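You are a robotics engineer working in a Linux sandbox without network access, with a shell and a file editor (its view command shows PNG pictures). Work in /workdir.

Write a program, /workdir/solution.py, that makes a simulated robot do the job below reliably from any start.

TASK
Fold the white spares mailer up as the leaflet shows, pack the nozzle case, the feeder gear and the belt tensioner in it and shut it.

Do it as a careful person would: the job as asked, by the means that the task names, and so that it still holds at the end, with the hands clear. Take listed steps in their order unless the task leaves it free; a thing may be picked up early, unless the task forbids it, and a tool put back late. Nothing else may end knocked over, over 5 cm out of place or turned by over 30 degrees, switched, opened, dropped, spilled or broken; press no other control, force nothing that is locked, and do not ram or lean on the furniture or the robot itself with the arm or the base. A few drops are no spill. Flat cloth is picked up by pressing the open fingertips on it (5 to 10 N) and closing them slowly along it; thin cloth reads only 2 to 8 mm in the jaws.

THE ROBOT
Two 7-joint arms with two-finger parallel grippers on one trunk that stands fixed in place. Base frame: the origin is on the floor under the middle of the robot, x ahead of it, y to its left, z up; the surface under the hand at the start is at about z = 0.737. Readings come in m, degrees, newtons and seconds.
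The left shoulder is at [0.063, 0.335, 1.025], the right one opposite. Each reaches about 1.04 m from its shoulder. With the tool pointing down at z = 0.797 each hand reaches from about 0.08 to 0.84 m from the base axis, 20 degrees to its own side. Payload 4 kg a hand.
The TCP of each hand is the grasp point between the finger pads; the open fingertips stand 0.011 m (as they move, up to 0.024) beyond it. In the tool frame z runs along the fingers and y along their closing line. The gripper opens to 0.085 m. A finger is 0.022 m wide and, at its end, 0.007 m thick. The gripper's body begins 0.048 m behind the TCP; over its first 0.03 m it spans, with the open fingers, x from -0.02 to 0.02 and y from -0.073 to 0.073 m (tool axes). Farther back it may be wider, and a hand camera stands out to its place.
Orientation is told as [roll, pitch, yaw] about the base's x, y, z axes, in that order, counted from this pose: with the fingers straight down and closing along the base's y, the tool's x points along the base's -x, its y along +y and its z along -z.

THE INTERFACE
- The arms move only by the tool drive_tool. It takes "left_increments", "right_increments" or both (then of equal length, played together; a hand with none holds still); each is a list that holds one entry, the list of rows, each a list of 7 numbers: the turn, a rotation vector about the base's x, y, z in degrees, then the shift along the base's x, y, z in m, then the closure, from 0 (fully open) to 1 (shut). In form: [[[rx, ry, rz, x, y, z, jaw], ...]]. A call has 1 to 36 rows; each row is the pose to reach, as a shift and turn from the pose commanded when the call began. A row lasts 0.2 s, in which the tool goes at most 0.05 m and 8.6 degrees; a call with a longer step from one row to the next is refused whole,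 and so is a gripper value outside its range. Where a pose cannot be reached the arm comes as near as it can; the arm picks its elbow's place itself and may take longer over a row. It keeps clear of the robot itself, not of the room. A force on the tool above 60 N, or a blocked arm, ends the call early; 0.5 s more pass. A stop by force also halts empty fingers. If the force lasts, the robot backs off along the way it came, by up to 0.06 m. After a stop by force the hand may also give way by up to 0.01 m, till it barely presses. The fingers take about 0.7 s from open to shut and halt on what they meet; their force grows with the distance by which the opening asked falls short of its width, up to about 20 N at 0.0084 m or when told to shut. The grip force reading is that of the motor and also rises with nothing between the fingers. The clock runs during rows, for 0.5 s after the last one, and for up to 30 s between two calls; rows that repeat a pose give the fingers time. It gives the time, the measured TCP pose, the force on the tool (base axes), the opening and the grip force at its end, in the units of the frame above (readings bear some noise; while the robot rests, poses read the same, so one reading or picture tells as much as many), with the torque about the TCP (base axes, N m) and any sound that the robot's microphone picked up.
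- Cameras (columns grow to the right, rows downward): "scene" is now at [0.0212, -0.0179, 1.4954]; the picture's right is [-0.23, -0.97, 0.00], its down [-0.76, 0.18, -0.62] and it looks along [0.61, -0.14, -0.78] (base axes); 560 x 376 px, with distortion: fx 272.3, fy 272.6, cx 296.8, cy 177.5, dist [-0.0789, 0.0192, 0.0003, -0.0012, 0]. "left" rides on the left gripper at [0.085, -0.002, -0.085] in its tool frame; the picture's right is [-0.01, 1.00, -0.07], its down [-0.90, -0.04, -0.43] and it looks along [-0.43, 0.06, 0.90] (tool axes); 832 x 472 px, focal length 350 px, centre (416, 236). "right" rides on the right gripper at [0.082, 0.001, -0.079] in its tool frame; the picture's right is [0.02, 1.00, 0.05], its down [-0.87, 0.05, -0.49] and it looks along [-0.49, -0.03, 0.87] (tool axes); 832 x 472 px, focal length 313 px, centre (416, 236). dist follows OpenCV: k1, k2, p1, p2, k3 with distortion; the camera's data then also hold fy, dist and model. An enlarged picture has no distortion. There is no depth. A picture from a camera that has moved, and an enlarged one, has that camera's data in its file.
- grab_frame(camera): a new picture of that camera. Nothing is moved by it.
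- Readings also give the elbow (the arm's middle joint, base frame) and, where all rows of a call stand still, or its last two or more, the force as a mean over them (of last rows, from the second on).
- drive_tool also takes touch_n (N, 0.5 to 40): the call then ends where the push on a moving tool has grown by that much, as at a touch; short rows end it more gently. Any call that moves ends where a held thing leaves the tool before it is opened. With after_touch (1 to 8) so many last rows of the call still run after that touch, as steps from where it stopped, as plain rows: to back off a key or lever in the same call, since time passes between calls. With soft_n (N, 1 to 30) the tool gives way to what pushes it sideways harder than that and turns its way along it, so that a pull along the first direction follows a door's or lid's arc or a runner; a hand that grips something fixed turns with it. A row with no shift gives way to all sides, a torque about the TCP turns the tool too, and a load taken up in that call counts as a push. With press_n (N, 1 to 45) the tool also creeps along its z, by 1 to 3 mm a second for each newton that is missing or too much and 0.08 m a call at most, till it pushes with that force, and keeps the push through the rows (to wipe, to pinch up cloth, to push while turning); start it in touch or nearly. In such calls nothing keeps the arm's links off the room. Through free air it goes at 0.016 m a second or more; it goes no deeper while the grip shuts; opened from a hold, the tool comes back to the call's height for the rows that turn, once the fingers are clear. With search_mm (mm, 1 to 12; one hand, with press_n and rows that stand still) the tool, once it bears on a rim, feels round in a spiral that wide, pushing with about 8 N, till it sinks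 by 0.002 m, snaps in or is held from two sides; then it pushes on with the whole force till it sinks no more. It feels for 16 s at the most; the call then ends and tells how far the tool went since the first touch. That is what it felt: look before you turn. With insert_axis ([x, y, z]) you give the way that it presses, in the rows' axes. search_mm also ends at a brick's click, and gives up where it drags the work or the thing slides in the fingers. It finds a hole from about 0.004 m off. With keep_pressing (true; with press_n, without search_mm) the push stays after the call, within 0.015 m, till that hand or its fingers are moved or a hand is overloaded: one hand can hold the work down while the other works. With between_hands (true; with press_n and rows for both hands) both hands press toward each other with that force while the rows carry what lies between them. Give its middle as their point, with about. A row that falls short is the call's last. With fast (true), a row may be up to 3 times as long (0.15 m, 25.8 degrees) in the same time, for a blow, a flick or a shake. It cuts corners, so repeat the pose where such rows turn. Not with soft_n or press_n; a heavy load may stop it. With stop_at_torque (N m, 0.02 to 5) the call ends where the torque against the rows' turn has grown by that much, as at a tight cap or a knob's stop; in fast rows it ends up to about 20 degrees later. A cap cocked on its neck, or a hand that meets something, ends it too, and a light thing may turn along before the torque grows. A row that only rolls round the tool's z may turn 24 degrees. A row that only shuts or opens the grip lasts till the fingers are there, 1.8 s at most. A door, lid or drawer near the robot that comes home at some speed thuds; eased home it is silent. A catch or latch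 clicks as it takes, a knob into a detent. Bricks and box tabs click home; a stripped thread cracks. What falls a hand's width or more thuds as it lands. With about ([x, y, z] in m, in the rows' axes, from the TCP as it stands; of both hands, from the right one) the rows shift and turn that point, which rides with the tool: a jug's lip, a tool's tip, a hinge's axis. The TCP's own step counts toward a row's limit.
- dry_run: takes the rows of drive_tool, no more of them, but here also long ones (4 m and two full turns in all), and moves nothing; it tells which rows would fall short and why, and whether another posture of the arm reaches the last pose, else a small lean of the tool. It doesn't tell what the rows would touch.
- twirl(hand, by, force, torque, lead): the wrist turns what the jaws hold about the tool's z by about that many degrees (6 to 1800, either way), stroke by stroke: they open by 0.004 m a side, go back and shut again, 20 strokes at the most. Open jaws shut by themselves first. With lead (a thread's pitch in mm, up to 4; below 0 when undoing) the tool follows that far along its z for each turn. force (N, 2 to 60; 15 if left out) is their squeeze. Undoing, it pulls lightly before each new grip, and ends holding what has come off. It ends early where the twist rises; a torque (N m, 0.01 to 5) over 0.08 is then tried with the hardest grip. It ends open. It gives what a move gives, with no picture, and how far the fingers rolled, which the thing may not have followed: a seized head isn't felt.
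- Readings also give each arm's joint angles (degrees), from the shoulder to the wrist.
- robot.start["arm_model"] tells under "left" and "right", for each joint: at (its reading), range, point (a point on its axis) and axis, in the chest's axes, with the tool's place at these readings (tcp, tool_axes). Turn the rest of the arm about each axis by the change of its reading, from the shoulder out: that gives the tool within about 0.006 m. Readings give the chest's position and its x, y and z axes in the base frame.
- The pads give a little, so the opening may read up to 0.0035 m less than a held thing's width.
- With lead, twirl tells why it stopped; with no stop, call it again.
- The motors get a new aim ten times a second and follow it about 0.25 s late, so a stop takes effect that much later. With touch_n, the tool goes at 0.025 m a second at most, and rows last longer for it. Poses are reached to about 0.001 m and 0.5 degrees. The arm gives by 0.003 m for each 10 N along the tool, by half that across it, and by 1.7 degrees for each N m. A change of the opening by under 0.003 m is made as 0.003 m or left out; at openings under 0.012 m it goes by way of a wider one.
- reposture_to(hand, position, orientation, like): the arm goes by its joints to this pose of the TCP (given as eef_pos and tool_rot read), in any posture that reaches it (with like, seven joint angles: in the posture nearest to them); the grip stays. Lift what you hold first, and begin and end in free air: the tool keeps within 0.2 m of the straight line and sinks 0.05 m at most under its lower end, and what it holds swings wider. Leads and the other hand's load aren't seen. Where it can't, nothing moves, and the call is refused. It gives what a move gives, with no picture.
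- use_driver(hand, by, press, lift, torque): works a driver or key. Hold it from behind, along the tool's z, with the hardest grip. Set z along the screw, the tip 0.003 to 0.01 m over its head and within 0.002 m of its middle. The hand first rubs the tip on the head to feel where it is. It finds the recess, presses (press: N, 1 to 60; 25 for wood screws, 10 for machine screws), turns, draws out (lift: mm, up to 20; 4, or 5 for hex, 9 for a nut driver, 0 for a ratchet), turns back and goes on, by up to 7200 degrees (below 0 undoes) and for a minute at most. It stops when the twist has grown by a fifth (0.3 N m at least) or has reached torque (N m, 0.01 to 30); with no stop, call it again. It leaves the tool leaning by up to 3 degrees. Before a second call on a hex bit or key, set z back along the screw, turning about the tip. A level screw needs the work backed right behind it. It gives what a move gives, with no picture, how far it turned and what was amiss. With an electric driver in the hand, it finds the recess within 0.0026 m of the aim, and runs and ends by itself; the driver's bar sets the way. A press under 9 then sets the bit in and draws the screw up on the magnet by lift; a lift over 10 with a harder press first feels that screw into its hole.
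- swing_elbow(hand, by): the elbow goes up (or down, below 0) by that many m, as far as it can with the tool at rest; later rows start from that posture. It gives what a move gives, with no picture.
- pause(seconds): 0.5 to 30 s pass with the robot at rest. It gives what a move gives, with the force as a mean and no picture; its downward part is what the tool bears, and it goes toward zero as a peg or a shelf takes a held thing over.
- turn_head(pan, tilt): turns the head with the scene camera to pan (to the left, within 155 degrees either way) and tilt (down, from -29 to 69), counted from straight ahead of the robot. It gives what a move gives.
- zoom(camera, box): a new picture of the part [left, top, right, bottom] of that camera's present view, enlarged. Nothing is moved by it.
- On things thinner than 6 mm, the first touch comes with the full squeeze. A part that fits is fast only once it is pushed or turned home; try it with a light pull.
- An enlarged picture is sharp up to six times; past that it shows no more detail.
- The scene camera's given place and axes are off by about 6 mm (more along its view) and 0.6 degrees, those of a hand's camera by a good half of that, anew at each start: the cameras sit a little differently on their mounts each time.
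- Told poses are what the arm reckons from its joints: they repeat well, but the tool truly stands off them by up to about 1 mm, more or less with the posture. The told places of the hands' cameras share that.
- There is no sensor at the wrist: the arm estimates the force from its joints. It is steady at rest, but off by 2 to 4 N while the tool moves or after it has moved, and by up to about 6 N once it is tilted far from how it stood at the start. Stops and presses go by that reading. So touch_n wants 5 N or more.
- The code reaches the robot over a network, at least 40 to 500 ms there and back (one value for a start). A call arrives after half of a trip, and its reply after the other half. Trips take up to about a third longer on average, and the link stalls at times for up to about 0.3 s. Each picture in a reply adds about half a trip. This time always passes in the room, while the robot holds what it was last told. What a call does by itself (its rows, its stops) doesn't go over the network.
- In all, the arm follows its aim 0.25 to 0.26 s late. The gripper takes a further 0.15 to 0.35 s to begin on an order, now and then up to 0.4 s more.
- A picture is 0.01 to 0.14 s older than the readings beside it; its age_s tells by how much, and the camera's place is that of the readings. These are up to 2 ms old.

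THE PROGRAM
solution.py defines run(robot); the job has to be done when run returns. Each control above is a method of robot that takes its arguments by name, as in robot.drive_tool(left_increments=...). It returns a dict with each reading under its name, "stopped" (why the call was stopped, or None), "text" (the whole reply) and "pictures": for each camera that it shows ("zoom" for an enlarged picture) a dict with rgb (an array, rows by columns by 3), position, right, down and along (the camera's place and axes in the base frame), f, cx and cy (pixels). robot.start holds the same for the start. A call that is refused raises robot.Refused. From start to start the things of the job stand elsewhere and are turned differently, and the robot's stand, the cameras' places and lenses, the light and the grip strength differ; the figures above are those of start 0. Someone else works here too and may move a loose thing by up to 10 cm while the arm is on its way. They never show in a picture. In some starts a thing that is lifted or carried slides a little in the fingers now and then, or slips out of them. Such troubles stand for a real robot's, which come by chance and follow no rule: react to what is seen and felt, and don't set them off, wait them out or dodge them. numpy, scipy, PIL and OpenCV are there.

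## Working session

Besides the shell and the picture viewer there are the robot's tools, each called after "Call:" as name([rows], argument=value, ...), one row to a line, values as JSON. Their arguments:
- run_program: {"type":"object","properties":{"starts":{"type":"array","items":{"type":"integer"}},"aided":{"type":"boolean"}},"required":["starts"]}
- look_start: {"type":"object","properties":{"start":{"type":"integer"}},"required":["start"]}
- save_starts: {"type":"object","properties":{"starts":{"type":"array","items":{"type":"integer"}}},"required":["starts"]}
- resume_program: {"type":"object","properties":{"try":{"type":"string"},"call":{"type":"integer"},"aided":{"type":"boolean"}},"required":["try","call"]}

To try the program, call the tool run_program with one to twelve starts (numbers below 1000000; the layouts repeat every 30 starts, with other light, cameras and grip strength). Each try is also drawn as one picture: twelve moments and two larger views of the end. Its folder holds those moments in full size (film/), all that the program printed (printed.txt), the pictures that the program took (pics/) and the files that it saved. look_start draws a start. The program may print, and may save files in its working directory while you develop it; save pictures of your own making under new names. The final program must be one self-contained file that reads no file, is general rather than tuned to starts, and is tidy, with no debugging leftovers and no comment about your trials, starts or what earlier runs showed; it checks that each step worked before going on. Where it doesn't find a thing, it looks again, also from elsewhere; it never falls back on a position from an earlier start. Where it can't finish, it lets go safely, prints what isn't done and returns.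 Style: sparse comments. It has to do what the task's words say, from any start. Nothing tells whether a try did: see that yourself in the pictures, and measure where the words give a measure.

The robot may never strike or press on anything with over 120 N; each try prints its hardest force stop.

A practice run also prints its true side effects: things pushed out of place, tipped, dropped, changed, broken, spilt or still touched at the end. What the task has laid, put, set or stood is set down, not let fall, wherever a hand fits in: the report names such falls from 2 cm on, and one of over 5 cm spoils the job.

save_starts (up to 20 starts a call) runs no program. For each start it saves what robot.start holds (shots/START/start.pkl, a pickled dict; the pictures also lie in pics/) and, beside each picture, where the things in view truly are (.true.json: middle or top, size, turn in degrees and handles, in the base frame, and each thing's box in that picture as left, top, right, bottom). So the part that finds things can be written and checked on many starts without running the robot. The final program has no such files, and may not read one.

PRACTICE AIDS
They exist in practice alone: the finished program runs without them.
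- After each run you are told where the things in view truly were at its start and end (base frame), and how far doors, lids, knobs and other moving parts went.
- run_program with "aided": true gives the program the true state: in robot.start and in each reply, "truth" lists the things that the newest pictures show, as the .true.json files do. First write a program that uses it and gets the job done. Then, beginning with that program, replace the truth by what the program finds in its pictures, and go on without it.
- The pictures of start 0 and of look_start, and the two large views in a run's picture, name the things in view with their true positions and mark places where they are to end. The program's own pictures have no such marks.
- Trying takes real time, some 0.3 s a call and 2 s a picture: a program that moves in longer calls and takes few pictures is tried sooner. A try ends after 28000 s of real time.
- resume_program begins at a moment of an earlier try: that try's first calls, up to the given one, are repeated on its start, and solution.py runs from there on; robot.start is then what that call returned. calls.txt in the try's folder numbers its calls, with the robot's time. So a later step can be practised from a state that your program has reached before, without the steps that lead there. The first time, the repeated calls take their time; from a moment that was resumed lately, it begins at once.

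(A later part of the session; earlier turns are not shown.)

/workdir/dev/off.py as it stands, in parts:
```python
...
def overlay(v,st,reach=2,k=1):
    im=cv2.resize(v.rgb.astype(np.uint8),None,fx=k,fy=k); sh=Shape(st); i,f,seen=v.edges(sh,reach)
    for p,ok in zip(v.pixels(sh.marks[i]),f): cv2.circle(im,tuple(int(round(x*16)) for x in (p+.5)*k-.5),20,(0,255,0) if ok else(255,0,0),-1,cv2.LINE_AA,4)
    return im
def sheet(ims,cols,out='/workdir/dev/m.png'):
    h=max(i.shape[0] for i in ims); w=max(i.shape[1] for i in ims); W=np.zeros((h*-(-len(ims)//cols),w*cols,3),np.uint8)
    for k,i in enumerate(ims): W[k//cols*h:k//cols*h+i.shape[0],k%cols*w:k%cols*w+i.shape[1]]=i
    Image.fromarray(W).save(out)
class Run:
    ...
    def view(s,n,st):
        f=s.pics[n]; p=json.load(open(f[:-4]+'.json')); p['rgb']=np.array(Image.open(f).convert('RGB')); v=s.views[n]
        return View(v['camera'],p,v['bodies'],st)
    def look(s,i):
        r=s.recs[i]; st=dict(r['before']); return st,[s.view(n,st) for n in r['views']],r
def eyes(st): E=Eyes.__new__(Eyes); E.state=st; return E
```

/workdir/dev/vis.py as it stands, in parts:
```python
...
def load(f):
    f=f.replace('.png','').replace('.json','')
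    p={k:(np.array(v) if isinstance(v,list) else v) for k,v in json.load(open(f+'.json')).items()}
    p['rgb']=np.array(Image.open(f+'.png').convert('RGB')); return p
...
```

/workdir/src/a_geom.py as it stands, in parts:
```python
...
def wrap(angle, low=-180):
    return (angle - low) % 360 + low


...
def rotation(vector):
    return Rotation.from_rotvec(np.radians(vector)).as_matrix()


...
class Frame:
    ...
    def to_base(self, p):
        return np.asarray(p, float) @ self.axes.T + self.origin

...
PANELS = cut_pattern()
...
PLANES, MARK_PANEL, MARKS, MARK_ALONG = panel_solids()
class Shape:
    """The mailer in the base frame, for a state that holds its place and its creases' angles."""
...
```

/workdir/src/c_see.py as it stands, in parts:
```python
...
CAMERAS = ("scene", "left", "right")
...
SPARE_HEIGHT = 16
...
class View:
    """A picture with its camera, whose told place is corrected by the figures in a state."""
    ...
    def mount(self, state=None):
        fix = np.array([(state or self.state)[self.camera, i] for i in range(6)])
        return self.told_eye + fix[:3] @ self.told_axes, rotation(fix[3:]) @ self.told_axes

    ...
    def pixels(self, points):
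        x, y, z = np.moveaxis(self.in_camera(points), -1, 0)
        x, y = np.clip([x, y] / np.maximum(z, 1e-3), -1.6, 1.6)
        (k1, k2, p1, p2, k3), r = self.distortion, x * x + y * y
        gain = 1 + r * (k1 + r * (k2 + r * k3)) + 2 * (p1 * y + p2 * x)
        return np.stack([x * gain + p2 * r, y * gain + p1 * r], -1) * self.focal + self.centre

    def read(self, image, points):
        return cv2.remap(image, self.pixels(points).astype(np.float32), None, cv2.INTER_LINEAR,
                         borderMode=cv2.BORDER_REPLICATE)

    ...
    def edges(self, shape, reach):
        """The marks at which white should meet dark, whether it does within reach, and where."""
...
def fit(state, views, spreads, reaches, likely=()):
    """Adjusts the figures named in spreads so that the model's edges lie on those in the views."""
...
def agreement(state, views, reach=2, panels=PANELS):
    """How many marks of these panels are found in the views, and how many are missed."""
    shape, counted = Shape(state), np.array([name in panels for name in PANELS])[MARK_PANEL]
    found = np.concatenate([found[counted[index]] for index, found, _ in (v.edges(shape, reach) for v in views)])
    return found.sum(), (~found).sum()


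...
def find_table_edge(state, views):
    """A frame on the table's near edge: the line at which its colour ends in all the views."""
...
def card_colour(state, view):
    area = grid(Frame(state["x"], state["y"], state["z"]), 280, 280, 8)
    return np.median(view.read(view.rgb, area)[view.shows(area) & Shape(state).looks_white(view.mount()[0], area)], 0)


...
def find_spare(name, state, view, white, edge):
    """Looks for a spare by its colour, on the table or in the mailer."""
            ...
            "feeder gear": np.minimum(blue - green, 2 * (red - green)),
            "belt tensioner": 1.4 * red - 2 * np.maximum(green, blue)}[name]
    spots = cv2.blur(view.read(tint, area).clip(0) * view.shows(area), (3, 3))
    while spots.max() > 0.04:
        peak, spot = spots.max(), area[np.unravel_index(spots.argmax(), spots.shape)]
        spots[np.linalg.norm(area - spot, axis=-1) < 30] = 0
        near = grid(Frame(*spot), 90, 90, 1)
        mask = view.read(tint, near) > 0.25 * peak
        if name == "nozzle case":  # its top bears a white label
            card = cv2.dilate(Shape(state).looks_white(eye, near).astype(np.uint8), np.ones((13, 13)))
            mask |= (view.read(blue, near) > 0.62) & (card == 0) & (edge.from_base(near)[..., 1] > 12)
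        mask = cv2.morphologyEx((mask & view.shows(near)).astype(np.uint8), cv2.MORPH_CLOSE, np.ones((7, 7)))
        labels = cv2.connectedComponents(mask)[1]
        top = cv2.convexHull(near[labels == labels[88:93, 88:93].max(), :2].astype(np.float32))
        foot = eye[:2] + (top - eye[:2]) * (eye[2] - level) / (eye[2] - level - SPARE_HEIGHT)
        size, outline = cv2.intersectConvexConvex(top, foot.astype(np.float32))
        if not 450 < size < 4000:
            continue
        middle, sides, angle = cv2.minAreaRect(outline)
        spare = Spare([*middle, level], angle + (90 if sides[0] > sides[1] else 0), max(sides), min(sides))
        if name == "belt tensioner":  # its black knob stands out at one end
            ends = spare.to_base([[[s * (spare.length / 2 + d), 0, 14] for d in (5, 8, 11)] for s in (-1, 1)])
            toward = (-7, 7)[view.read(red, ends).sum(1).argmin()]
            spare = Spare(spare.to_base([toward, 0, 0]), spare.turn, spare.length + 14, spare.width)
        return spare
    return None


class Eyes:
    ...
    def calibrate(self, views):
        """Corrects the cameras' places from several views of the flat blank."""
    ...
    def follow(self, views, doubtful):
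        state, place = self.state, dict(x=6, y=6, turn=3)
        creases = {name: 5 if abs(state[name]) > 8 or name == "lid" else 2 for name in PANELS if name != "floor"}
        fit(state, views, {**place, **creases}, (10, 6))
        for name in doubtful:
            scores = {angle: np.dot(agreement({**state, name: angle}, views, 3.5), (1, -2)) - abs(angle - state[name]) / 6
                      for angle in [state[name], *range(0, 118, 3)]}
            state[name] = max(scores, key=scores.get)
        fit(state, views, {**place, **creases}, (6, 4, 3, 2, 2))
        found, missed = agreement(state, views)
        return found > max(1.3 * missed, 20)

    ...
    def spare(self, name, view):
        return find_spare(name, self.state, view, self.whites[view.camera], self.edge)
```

View /workdir/dev/m.png

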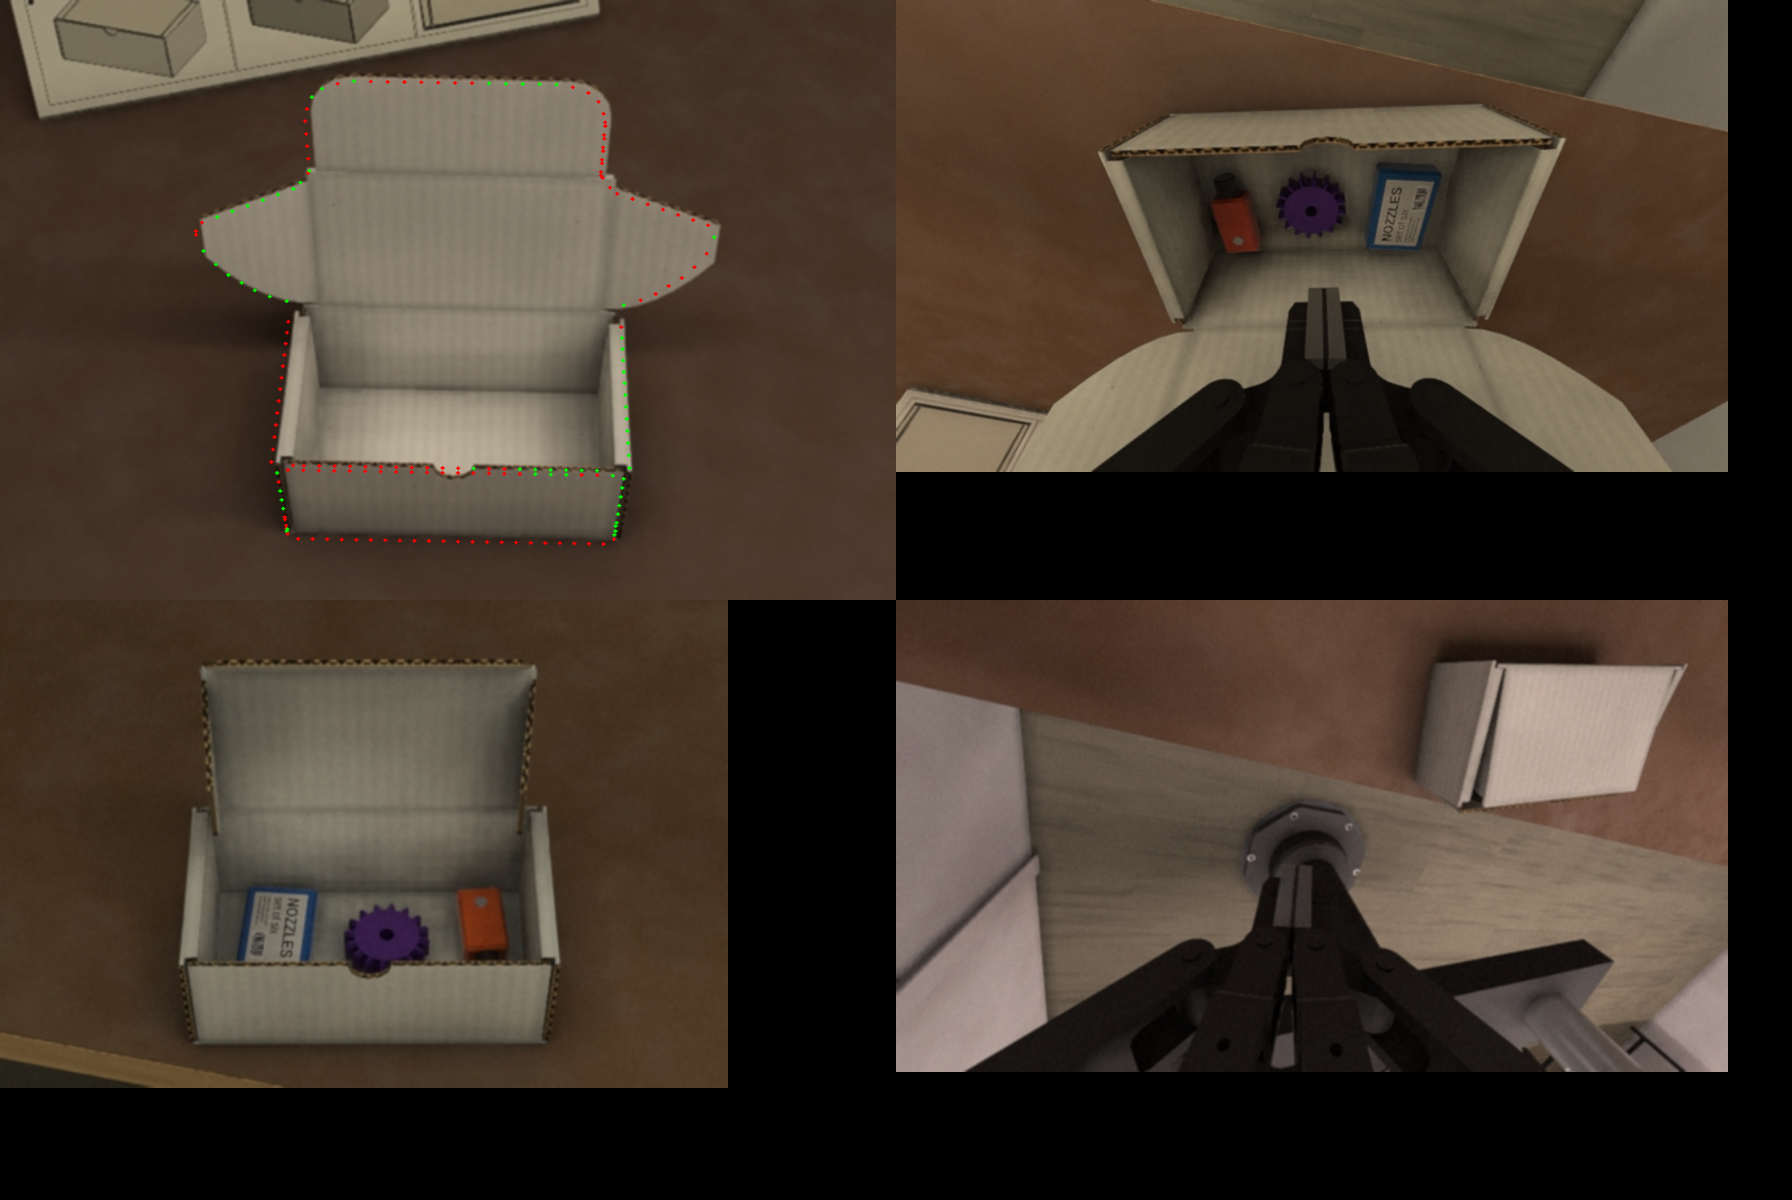

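```bash
cd /workdir; for s in 13 24 10 23; do grep -E '^  (look|cal)' $(find runs/041_start$s -name trace.txt) | awk '{printf "%s:%s ",$3,$7}' | sed 's/#//g'; echo; done; python3 - <<'E'
import json,glob,numpy as np
S={}
for f in glob.glob('/workdir/shots/*/pics/000_scene.true.json'):
    for t in json.load(open(f))['things']:
        if 'mailer' not in t['name']: S.setdefault(t['name'],[]).append(t['size'])
for n,v in S.items(): print(n,np.min(v,0),np.max(v,0))
E
```

```text
0:1.1,-2.0,-0.1 1:1.1,-1.9,-0.1 2:1.1,-1.9,-0.1 3:1.1,-1.9,-0.1 4:1.1,-1.9,-0.1 5:1.7,-2.0,0.1 6:1.9,-1.9,0.2 7:2.2,-1.3,0.2 8:2.3,-1.0,0.1 9:1.5,-1.1,-0.5 10:1.0,-1.5,-0.2 11:1.4,-1.9,0.0 12:0.9,-2.5,-0.6 13:0.8,-1.2,0.1 14:0.6,-1.1,0.2 15:2.9,-1.5,-0.1 16:2.5,-1.3,-0.4 17:2.7,-1.1,-0.5 18:1.9,-0.4,-0.9 19:2.5,-1.0,-0.4 20:1.3,-0.8,-0.5 21:1.5,-0.5,-0.5 22:2.3,-1.3,-0.3 23:2.7,-0.9,-0.2 24:3.4,-2.7,-0.0 25:3.5,-2.6,-0.9 26:3.4,0.6,-0.4 27:4.1,-2.8,-0.3 28:3.8,-2.3,-0.6 29:4.2,-2.5,-0.2 30:3.9,-2.4,-0.3 31:4.0,-2.5,-0.3 32:3.8,-2.5,-0.3 33:3.3,-2.5,-0.4 34:4.1,-1.3,-1.4 35:3.8,-0.6,-1.3 36:3.1,-0.4,-1.5 37:0.7,0.6,0.1 38:3.6,-0.8,-0.0 39:3.4,-3.3,-0.0 40:3.3,-1.4,-0.1 41:-1.1,-1.5,-0.3 
0:-1.6,-0.1,0.4 1:-2.0,0.3,0.3 2:-2.1,0.2,0.3 3:-2.0,0.2,0.3 4:-2.0,0.2,0.3 5:-0.7,0.9,0.1 6:-0.8,0.9,0.1 7:0.1,0.4,0.5 8:-0.5,0.6,0.4 9:-1.6,0.9,0.1 10:-1.4,0.2,0.3 11:-0.2,0.2,0.4 12:-0.8,1.1,0.2 13:-1.2,1.1,-0.2 14:-0.9,0.6,0.0 15:0.1,0.4,0.2 16:0.4,-0.2,0.1 17:-0.3,0.2,0.2 18:-0.9,0.9,0.1 19:0.1,0.6,0.2 20:-0.4,1.0,0.2 21:-0.6,0.8,0.2 22:-0.4,1.0,0.3 23:1.7,-1.5,0.2 24:1.1,-1.0,0.2 25:1.1,0.4,0.1 26:3.6,0.2,-0.6 27:1.5,0.8,0.5 28:1.5,0.9,0.5 29:1.7,1.5,0.3 30:1.5,1.6,0.3 31:1.3,0.9,-0.3 32:1.5,0.9,-0.2 33:1.1,-1.5,0.4 34:2.3,1.4,-0.2 35:-1.0,1.4,-0.0 36:0.3,1.8,-0.4 37:-0.7,1.5,-0.3 38:1.5,2.6,-0.1 39:1.2,1.5,-0.2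 40:0.8,0.5,-0.3 41:-1.6,0.2,0.3 
0:-0.2,-0.4,0.2 1:-0.2,-0.2,0.1 2:-0.3,-0.2,0.1 3:-0.2,-0.3,0.1 4:-0.3,-0.2,0.1 5:-0.8,-1.9,0.3 6:-0.6,-1.4,0.2 7:0.1,-1.5,-0.2 8:0.1,-1.9,0.0 9:0.1,-2.3,-0.4 10:-0.3,-1.9,0.6 11:-0.2,-2.5,0.2 12:-0.5,-2.7,0.3 13:0.7,-2.6,0.5 14:1.1,-1.7,0.3 15:1.3,-1.1,0.2 16:-0.4,-1.7,0.3 17:-0.2,-1.5,-0.5 18:0.8,-1.3,-0.6 19:0.9,-1.5,0.3 20:0.7,-1.5,0.3 21:2.3,-2.5,0.2 22:0.2,-2.2,0.8 23:0.3,-1.8,0.4 24:2.4,-0.5,0.3 25:0.3,-2.5,0.2 26:0.1,-2.3,0.2 27:0.2,-2.2,0.2 28:0.2,-2.0,0.2 29:0.3,-2.1,0.3 30:0.1,-2.3,0.3 31:-1.5,-1.4,0.1 32:0.4,-1.6,0.4 33:-1.0,4.5,0.2 34:0.6,0.3,0.2 35:-0.2,1.5,0.2 36:0.3,-0.0,0.3 37:0.2,-0.6,0.3 38:-0.2,-0.9,0.4 39:0.3,-1.2,-0.4 
0:-0.1,-1.5,-0.0 1:-0.1,-1.5,-0.0 2:-0.3,-1.4,-0.0 3:-0.4,-1.4,-0.0 4:-0.5,-1.3,-0.0 5:0.5,-0.5,0.1 6:0.2,-0.6,0.1 7:0.1,-0.7,-0.8 8:0.4,-0.5,-0.8 9:1.3,-0.8,0.1 10:0.5,-0.9,-0.5 11:0.9,-0.8,-0.6 12:1.1,-0.9,-0.6 13:1.1,-1.4,-0.7 14:2.1,-1.2,0.1 15:2.1,-1.1,0.2 16:0.2,-0.2,-0.4 17:1.2,-1.0,-0.5 18:0.6,0.8,-0.7 19:0.2,0.6,-0.6 20:1.2,-0.7,-0.3 21:1.9,0.4,0.0 22:0.7,-0.6,-1.0 23:1.6,-0.6,-0.3 24:2.2,-0.8,-0.3 25:1.6,-1.0,-0.6 26:1.7,-1.1,-0.5 27:1.7,-0.7,-0.5 28:1.7,-0.6,-0.5 29:1.8,-0.8,-0.5 30:1.8,-0.8,-0.4 31:1.5,-1.2,-0.4 32:1.8,-0.4,-1.0 33:-2.0,2.3,-0.5 34:1.3,-0.4,-0.8 35:-0.3,1.3,-0.4 36:2.5,0.9,-0.1 37:2.0,-1.9,0.3 38:0.9,-1.0,0.1 39:-1.3,-1.2,0.4 
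nozzle case [0.058 0.037 0.015] [0.067 0.043 0.017]
feeder gear [0.04  0.04  0.015] [0.047 0.047 0.017]
belt tensioner [0.056 0.024 0.015] [0.065 0.028 0.017]
```

```bash
cd /workdir && cat > /tmp/t9.py <<'E'
exec(open('/workdir/dev/off.py').read())
res={}
for name,i,off in(('041_start13',27,(1.8,-1.9)),('041_start24',27,(-.7,.9)),('041_start10',25,(-.7,-1.6)),('041_start23',25,(.3,-.5))):
    R=Run(name); st,V,r=R.look(i); t={**st,**r['truth']}; t['x']+=off[0]; t['y']+=off[1]
    for s in('left','right'): t[s+' outer']=89.6
    v=V[0]; sh=Shape(t); idx,f,seen=v.edges(sh,5); d=v.pixels(seen)-v.pixels(sh.marks[idx]); mm=np.linalg.norm(sh.marks[idx]-v.mount()[0],axis=1)/v.focal[0]
    K={}
    for j,ok,dd,m in zip(idx,f,d,mm):
        if ok: K.setdefault((list(PANELS)[MARK_PANEL[j]],int(np.degrees(np.arctan2(*MARK_ALONG[j][1::-1]))),float(MARKS[j][2])),[]).append(dd*m)
    for k,x in K.items():
        if len(x)>4: res.setdefault(k,[]).append('%d:%.1f,%.1f'%(len(x),*np.median(x,0)))
for k,v in res.items(): print(k,*v)
E
python3 /tmp/t9.py
```

```text
('front wall', 0, -1.5) 21:0.0,-0.9 22:-0.0,-2.9 22:0.0,-1.6 22:0.0,-1.3
('front wall', 0, 1.5) 19:0.0,-0.6 20:-0.0,-2.2 20:0.0,-1.3 12:0.0,-0.8
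('front wall', 180, -1.5) 22:0.0,-1.9 19:-0.0,-1.9 22:0.0,-0.9 22:0.0,-1.3
('tuck', 90, 1.5) 5:0.9,0.1 5:-0.9,-0.1 5:0.0,0.0 5:1.0,0.1
('tuck', 180, 1.5) 13:0.0,-0.6 13:-0.0,-1.9 13:0.0,-1.0 13:0.0,-1.0
('tuck', -90, 1.5) 5:1.3,-0.1 5:-0.3,0.0 5:1.0,-0.1 5:1.6,-0.1
('right outer', 0, 1.5) 8:-2.0,-0.4 6:-1.3,-0.2 8:-0.6,-0.1 8:-1.6,-0.3
('right outer', 90, -1.5) 13:-0.6,0.0 13:-0.6,0.1 13:0.3,-0.0 13:0.0,0.0
('right wing', 160, 1.5) 7:0.1,-0.3 7:0.8,-2.7 7:0.4,-1.2 7:0.3,-0.9
('left outer', -90, -1.5) 13:0.9,0.1 13:1.3,0.1 13:2.2,0.2 13:1.6,0.2
('left outer', 0, 1.5) 8:1.9,-0.3 7:2.5,-0.5 8:3.1,-0.5 8:2.8,-0.5
('left wing', -160, 1.5) 7:-0.5,-1.2 7:-0.5,-1.5 7:0.0,0.0 7:-0.4,-1.3
('right front ear', -90, -1.5) 7:-1.3,-0.2
('left front ear', 90, -1.5) 7:2.5,-0.5
('tuck', 90, -1.5) 5:1.3,0.1
```

```bash
cd /workdir && cat > /tmp/t7.py <<'E'
exec(open('/workdir/dev/off.py').read())
R=Run('041_start23'); st,V,r=R.look(0); E=eyes(st); E.fixes={(c,i):(7 if i<3 else .6)*(1 if c=='scene' else .6) for c in CAMERAS for i in range(6)}
print(st['x']-r['truth']['x'],st['y']-r['truth']['y'],st['turn']-r['truth']['turn'],st['z']); print(E.calibrate(V),[tuple(map(int,agreement(st,[v]))) for v in V]); print(np.array([[st[c,i] for i in range(6)] for c in CAMERAS]))
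s2=R.recs[2]['before']; print(np.array([[s2[c,i] for i in range(6)] for c in CAMERAS]),s2['z'])
ims=[cv2.resize(overlay(v,st,2),None,fx=.6,fy=.6) for v in V[:3]]
ims.append(cv2.resize(R.view(18,st).rgb.astype(np.uint8),None,fx=.6,fy=.6))
R=Run('041_start24')
for n in(10,64): ims.append(R.view(n,st).rgb.astype(np.uint8)[30:313,166:665])
sheet(ims,3)
E
python3 /tmp/t7.py
```

```text
7.73495386817217 7.986005691127453 -0.21598905097423327 731.7102016731017
False [(92, 26), (98, 98), (101, 59), (21, 97), (130, 10), (33, 117), (8, 260)]
[[0. 0. 0. 0. 0. 0.]
 [0. 0. 0. 0. 0. 0.]
 [0. 0. 0. 0. 0. 0.]]
[[ 3.32  1.47 12.64  0.6  -0.25  0.19]
 [-2.24 -1.57  5.3   0.36  0.49 -0.05]
 [ 0.83 -0.85  2.2  -0.    0.21 -0.29]] 731.942968250054
```

View /workdir/dev/m.png

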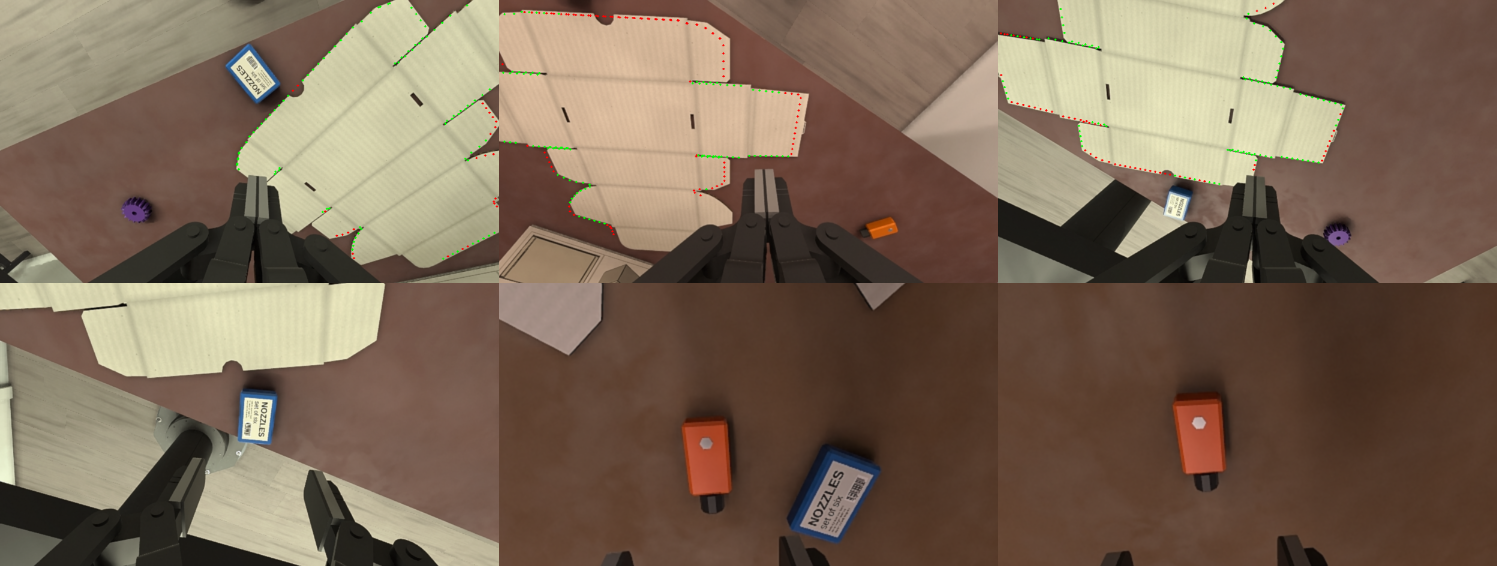

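```bash
cd /workdir && python3 - <<'E'
s=open('src/c_see.py').read()
s=s.replace('''        if name == "belt tensioner":  # its black knob stands out at one end
            ends = spare.to_base([[[s * (spare.length / 2 + d), 0, 14] for d in (5, 8, 11)] for s in (-1, 1)])
            toward = (-7, 7)[view.read(red, ends).sum(1).argmin()]
''','''        if name == "belt tensioner":  # its black wheel stands out at the end away from its grey screw
            halves = spare.to_base([[[s * d, 0, SPARE_HEIGHT] for d in range(4, 15, 2)] for s in (-1, 1)])
            toward = (7, -7)[view.read(blue / (red + 0.01), halves).sum(1).argmax()]
''')
s=s.replace('''        if name == "nozzle case":  # its top bears a white label''','''        if name == "nozzle case" and view.camera == "scene":  # its top is mostly a white label''')
s=s.replace('''        state, place = self.state, dict(x=6, y=6, turn=3)
        creases = {name: 5 if abs(state[name]) > 8 or name == "lid" else 2 for name in PANELS if name != "floor"}
        fit(state, views, {**place, **creases}, (10, 6))
''','''        state, loose = self.state, ("front wall", "back wall", *doubtful)
        square = {name: 90 * round(state[name] / 90) for name in PANELS
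                  if abs(wrap(4 * state[name])) < 32 and (name not in loose or abs(state[name]) < 8)}
        spreads = dict(x=6, y=6, turn=3, **{name: 2 if name in square else 5 for name in PANELS if name != "floor"})
        fit(state, views, spreads, (10, 6), square)
''').replace("fit(state, views, {**place, **creases}, (6, 4, 3, 2, 2))","fit(state, views, spreads, (6, 4, 3, 2, 2), square)")
open('src/c_see.py','w').write(s)
E
cat > /tmp/t7.py <<'E'
exec(open('/workdir/dev/off.py').read())
for name in('041_start23','041_start24','041_start13','041_start10','037_start29','037_start26','036_start2'):
    R=Run(name); st,V,r=R.look(0); F={(c,i):(7 if i<3 else .6)*(1 if c=='scene' else .6) for c in CAMERAS for i in range(6)}
    for reaches in ((24, 16, 12), (8, 6, 4, 3, 2, 2)): fit(st, V, {"x": 30, "y": 30, "turn": 5, **F}, reaches, dict.fromkeys(F, 0))
    A=[tuple(map(int,agreement(st,[v]))) for v in V]; print(name,A)
    if name=='041_start23': sheet([cv2.resize(overlay(V[int(np.argmax([b/a for a,b in A]))],st,2),None,fx=.8,fy=.8)],1)
    W={v.camera:card_colour(st,v) for v in V}; edge=find_table_edge(st,V); o=''
    for l in open(glob.glob(R.d+'/**/trace.txt',recursive=True)[0]):
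        if l.startswith('  spare') and 'gear' not in l:
            w=l.split(); nm=' '.join(w[1:3]); n=int(w[3].split('#')[1]); s=dict(R.views[n]['state']); v=R.view(n,s); sp=find_spare(nm,s,v,W[v.camera],edge); t=R.views[n]['T'].get(nm)
            o+=' %s%s:%s'%(nm[0],v.camera[0],'%.0f'%np.linalg.norm(sp.origin[:2]-np.array(t['centre'][:2])*1000) if sp else 'NONE')
    print('  ',o)
E
python3 /tmp/t7.py
```

```text
041_start23 [(104, 11), (163, 40), (150, 8), (72, 40), (134, 9), (118, 39), (249, 19)]
    ns:0 bs:6 nr:11 ns:3 bs:7 ns:3 nr:1 nr:6 bs:6 bl:2 bl:3
041_start24 [(146, 16), (102, 17), (104, 22), (140, 22), (139, 15), (141, 6), (239, 18)]
    ns:2 bs:2 br:1 ns:2 bs:3 nr:1 ns:2 bs:3 ns:2 nr:2 nr:3 bs:3 br:1 br:4
041_start13 [(109, 4), (165, 30), (147, 12), (106, 25), (139, 18), (83, 29), (241, 19)]
    ns:5 bs:2 nl:1 ns:5 bs:3 ns:5 bs:2 ns:5 nl:1 nl:3 bs:2 br:2 br:5
041_start10 [(168, 14), (94, 14), (143, 9), (99, 32), (170, 21), (61, 21), (237, 17)]
    ns:5 bs:1 br:1 ns:5 bs:1 nl:1 ns:7 bs:1 ns:7 nl:1 nl:3 bs:1 br:1 br:5
037_start29 [(119, 16), (157, 48), (156, 6), (100, 41), (146, 17), (108, 31), (237, 19)]
    ns:4 bs:1 br:2 ns:4 bs:2 br:2 ns:4 bs:1 nl:1 ns:5 bs:1
037_start26 [(85, 33), (127, 15), (102, 44), (160, 16), (79, 6), (151, 12), (240, 18)]
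    ns:3 bs:3 br:1 ns:3 bs:4 nl:1 ns:3 bs:4
036_start2 [(133, 18), (106, 39), (163, 23), (110, 46), (151, 9), (104, 20), (230, 18)]
    ns:3 bs:5 nr:2 ns:2 bs:5 ns:2 bs:5
```

View /workdir/dev/m.png

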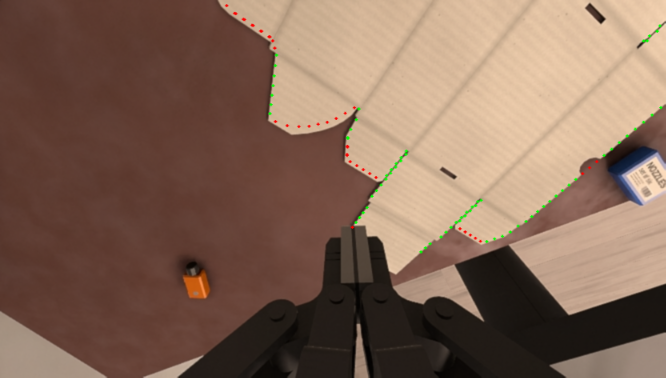

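```bash
cd /workdir && cat > /tmp/t7.py <<'E'
exec(open('/workdir/dev/off.py').read())
for name in('041_start23','037_start26'):
    R=Run(name); st,V,r=R.look(0); F={(c,i):(7 if i<3 else .6)*(1 if c=='scene' else .6) for c in CAMERAS for i in range(6)}
    for reaches in ((24, 16, 12), (8, 6, 4, 3, 2, 2)): fit(st, V, {"x": 30, "y": 30, "turn": 5, **F}, reaches, dict.fromkeys(F, 0))
    print(name,[tuple(map(int,agreement(st,[v]))) for v in V]); s0=dict(st)
    for v in V[:6]:
        st.update(s0); K={(v.camera,i):(20 if i<3 else 2) for i in range(6)}
        fit(st,[v],K,(12,10,8,6,4,3,2,2)); print('  ',v.camera,tuple(map(int,agreement(st,[v]))),np.array([st[k] for k in K]),np.array([s0[k] for k in K]),v.focal,v.distortion[:2])
    if name=='041_start23':
        st.update(s0); sheet([overlay(V[3],st,2,2.5)[200:800,750:1650]],1)
E
python3 /tmp/t7.py
```

```text
041_start23 [(104, 11), (163, 40), (150, 8), (72, 40), (134, 9), (118, 39), (249, 19)]
   right (113, 12) [ 0.9  -1.63  2.99  0.01  0.09 -0.37] [ 0.57 -0.62  2.47 -0.05  0.2  -0.33] [335.3 335.3] [0. 0.]
   left (189, 21) [-7.13 -2.24  5.13  0.42  0.3  -0.09] [-2.95 -1.63  5.16  0.37  0.46 -0.06] [334.9 334.9] [0. 0.]
   right (151, 7) [ 0.08 -0.32  3.04 -0.13  0.2  -0.33] [ 0.57 -0.62  2.47 -0.05  0.2  -0.33] [335.3 335.3] [0. 0.]
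   left (97, 11) [-0.73 -3.42  3.97  0.24  0.49  0.03] [-2.95 -1.63  5.16  0.37  0.46 -0.06] [334.9 334.9] [0. 0.]
   right (139, 9) [ 1.62 -0.35  2.41 -0.07  0.37 -0.37] [ 0.57 -0.62  2.47 -0.05  0.2  -0.33] [335.3 335.3] [0. 0.]
   left (135, 18) [-1.94  1.75  6.54  0.05  0.39 -0.03] [-2.95 -1.63  5.16  0.37  0.46 -0.06] [334.9 334.9] [0. 0.]
037_start26 [(85, 33), (127, 15), (102, 44), (160, 16), (79, 6), (151, 12), (240, 18)]
   right (109, 21) [ 4.45  5.04  3.86 -0.42  0.58  0.39] [ 0.42  4.32  6.89 -0.1   0.25  0.43] [347.1 347.1] [0. 0.]
   left (127, 15) [-2.15  0.57  2.11  0.21 -0.39 -0.19] [-1.23  0.48  2.86  0.26 -0.29 -0.17] [307.3 307.3] [0. 0.]
   right (138, 14) [-1.57  1.85  5.66  0.03  0.25  0.38] [ 0.42  4.32  6.89 -0.1   0.25  0.43] [347.1 347.1] [0. 0.]
   left (163, 15) [-0.95 -0.22  3.23  0.38 -0.25 -0.16] [-1.23  0.48  2.86  0.26 -0.29 -0.17] [307.3 307.3] [0. 0.]
   right (79, 3) [-0.85  5.39  6.86 -0.01  0.12  0.44] [ 0.42  4.32  6.89 -0.1   0.25  0.43] [347.1 347.1] [0. 0.]
   left (150, 12) [-1.68  0.77  2.5   0.21 -0.34 -0.25] [-1.23  0.48  2.86  0.26 -0.29 -0.17] [307.3 307.3] [0. 0.]
```

View /workdir/dev/m.png

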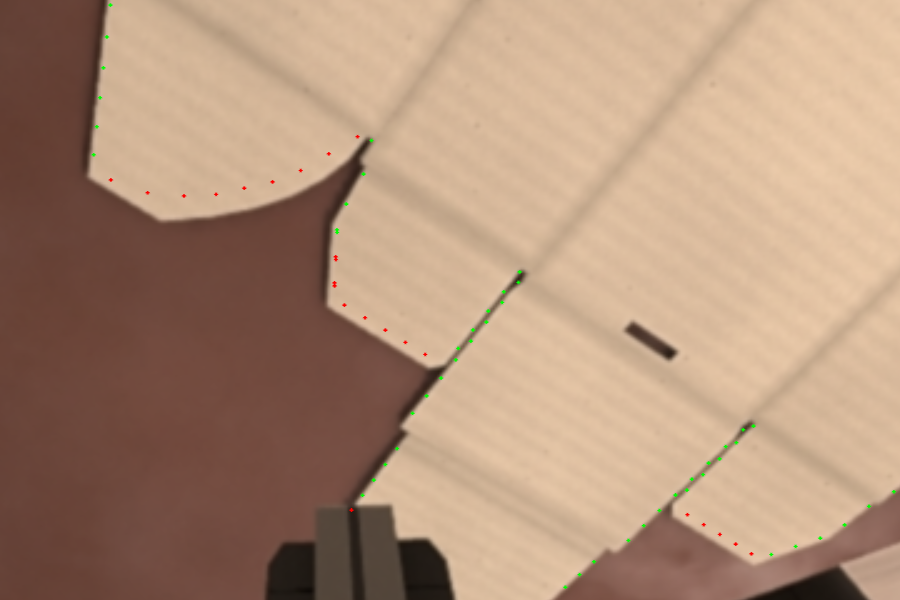

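```bash
cd /workdir && cat > /tmp/t7.py <<'E'
exec(open('/workdir/dev/off.py').read())
def mount(self,state=None):
    fix=np.array([(state or self.state).get((self.camera,i),0) for i in range(8)])
    return self.told_eye+fix[:3]@self.told_axes+(*fix[6:],0), rotation(fix[3:6])@self.told_axes
View.mount=mount
for name in('041_start23','041_start24','041_start13','041_start10','037_start29','037_start26','036_start2'):
    R=Run(name); st,V,r=R.look(0); F={(c,i):(7 if i<3 else .6)*(1 if c=='scene' else .6) for c in CAMERAS for i in range(6)}
    for c in CAMERAS[1:]:
        for i in(6,7): F[c,i]=1.5; st[c,i]=0
    for reaches in ((24, 16, 12), (8, 6, 4, 3, 2, 2)): fit(st, V, {"x": 30, "y": 30, "turn": 5, **F}, reaches, dict.fromkeys(F, 0))
    print(name,[tuple(map(int,agreement(st,[v]))) for v in V],'err %.1f %.1f'%(st['x']-r['truth']['x'],st['y']-r['truth']['y']),'\n    L',np.array([st['left',i] for i in(6,7)]),'R',np.array([st['right',i] for i in(6,7)]),'along',np.array([st[c,2] for c in CAMERAS]))
E
python3 /tmp/t7.py
```

```text
041_start23 [(111, 12), (186, 22), (151, 8), (96, 10), (129, 9), (137, 18), (248, 20)] err -0.6 -0.1 
    L [-0.13 -1.44] R [-0.11  1.71] along [12.1   5.41  2.56]
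041_start24 [(146, 16), (104, 16), (106, 20), (141, 21), (140, 14), (141, 5), (241, 16)] err -1.4 -0.5 
    L [ 0.42 -0.65] R [-0.38  0.64] along [0.31 5.32 9.03]
041_start13 [(111, 3), (185, 11), (147, 14), (126, 11), (139, 18), (109, 6), (241, 19)] err 0.2 -0.9 
    L [-0.16 -0.82] R [-0.18  1.06] along [11.93  0.21  9.11]
041_start10 [(168, 14), (100, 9), (145, 9), (137, 4), (169, 21), (75, 7), (237, 17)] err -0.1 1.1 
    L [ 0.08 -1.5 ] R [-0.28  1.6 ] along [9.46 2.06 8.97]
037_start29 [(123, 17), (184, 21), (156, 6), (131, 13), (144, 16), (109, 16), (237, 19)] err -1.4 0.8 
    L [ 0.16 -1.67] R [-0.5   1.64] along [11.34 -4.08  3.26]
037_start26 [(104, 18), (131, 15), (138, 13), (163, 17), (79, 3), (150, 12), (242, 16)] err -0.6 -0.5 
    L [ 0.09 -1.44] R [-0.06  1.19] along [4.96 2.73 6.4 ]
036_start2 [(135, 18), (129, 16), (164, 23), (136, 21), (150, 8), (112, 12), (229, 19)] err -0.9 -0.3 
    L [ 0.41 -1.18] R [-0.32  1.19] along [4.52 2.44 6.94]
```

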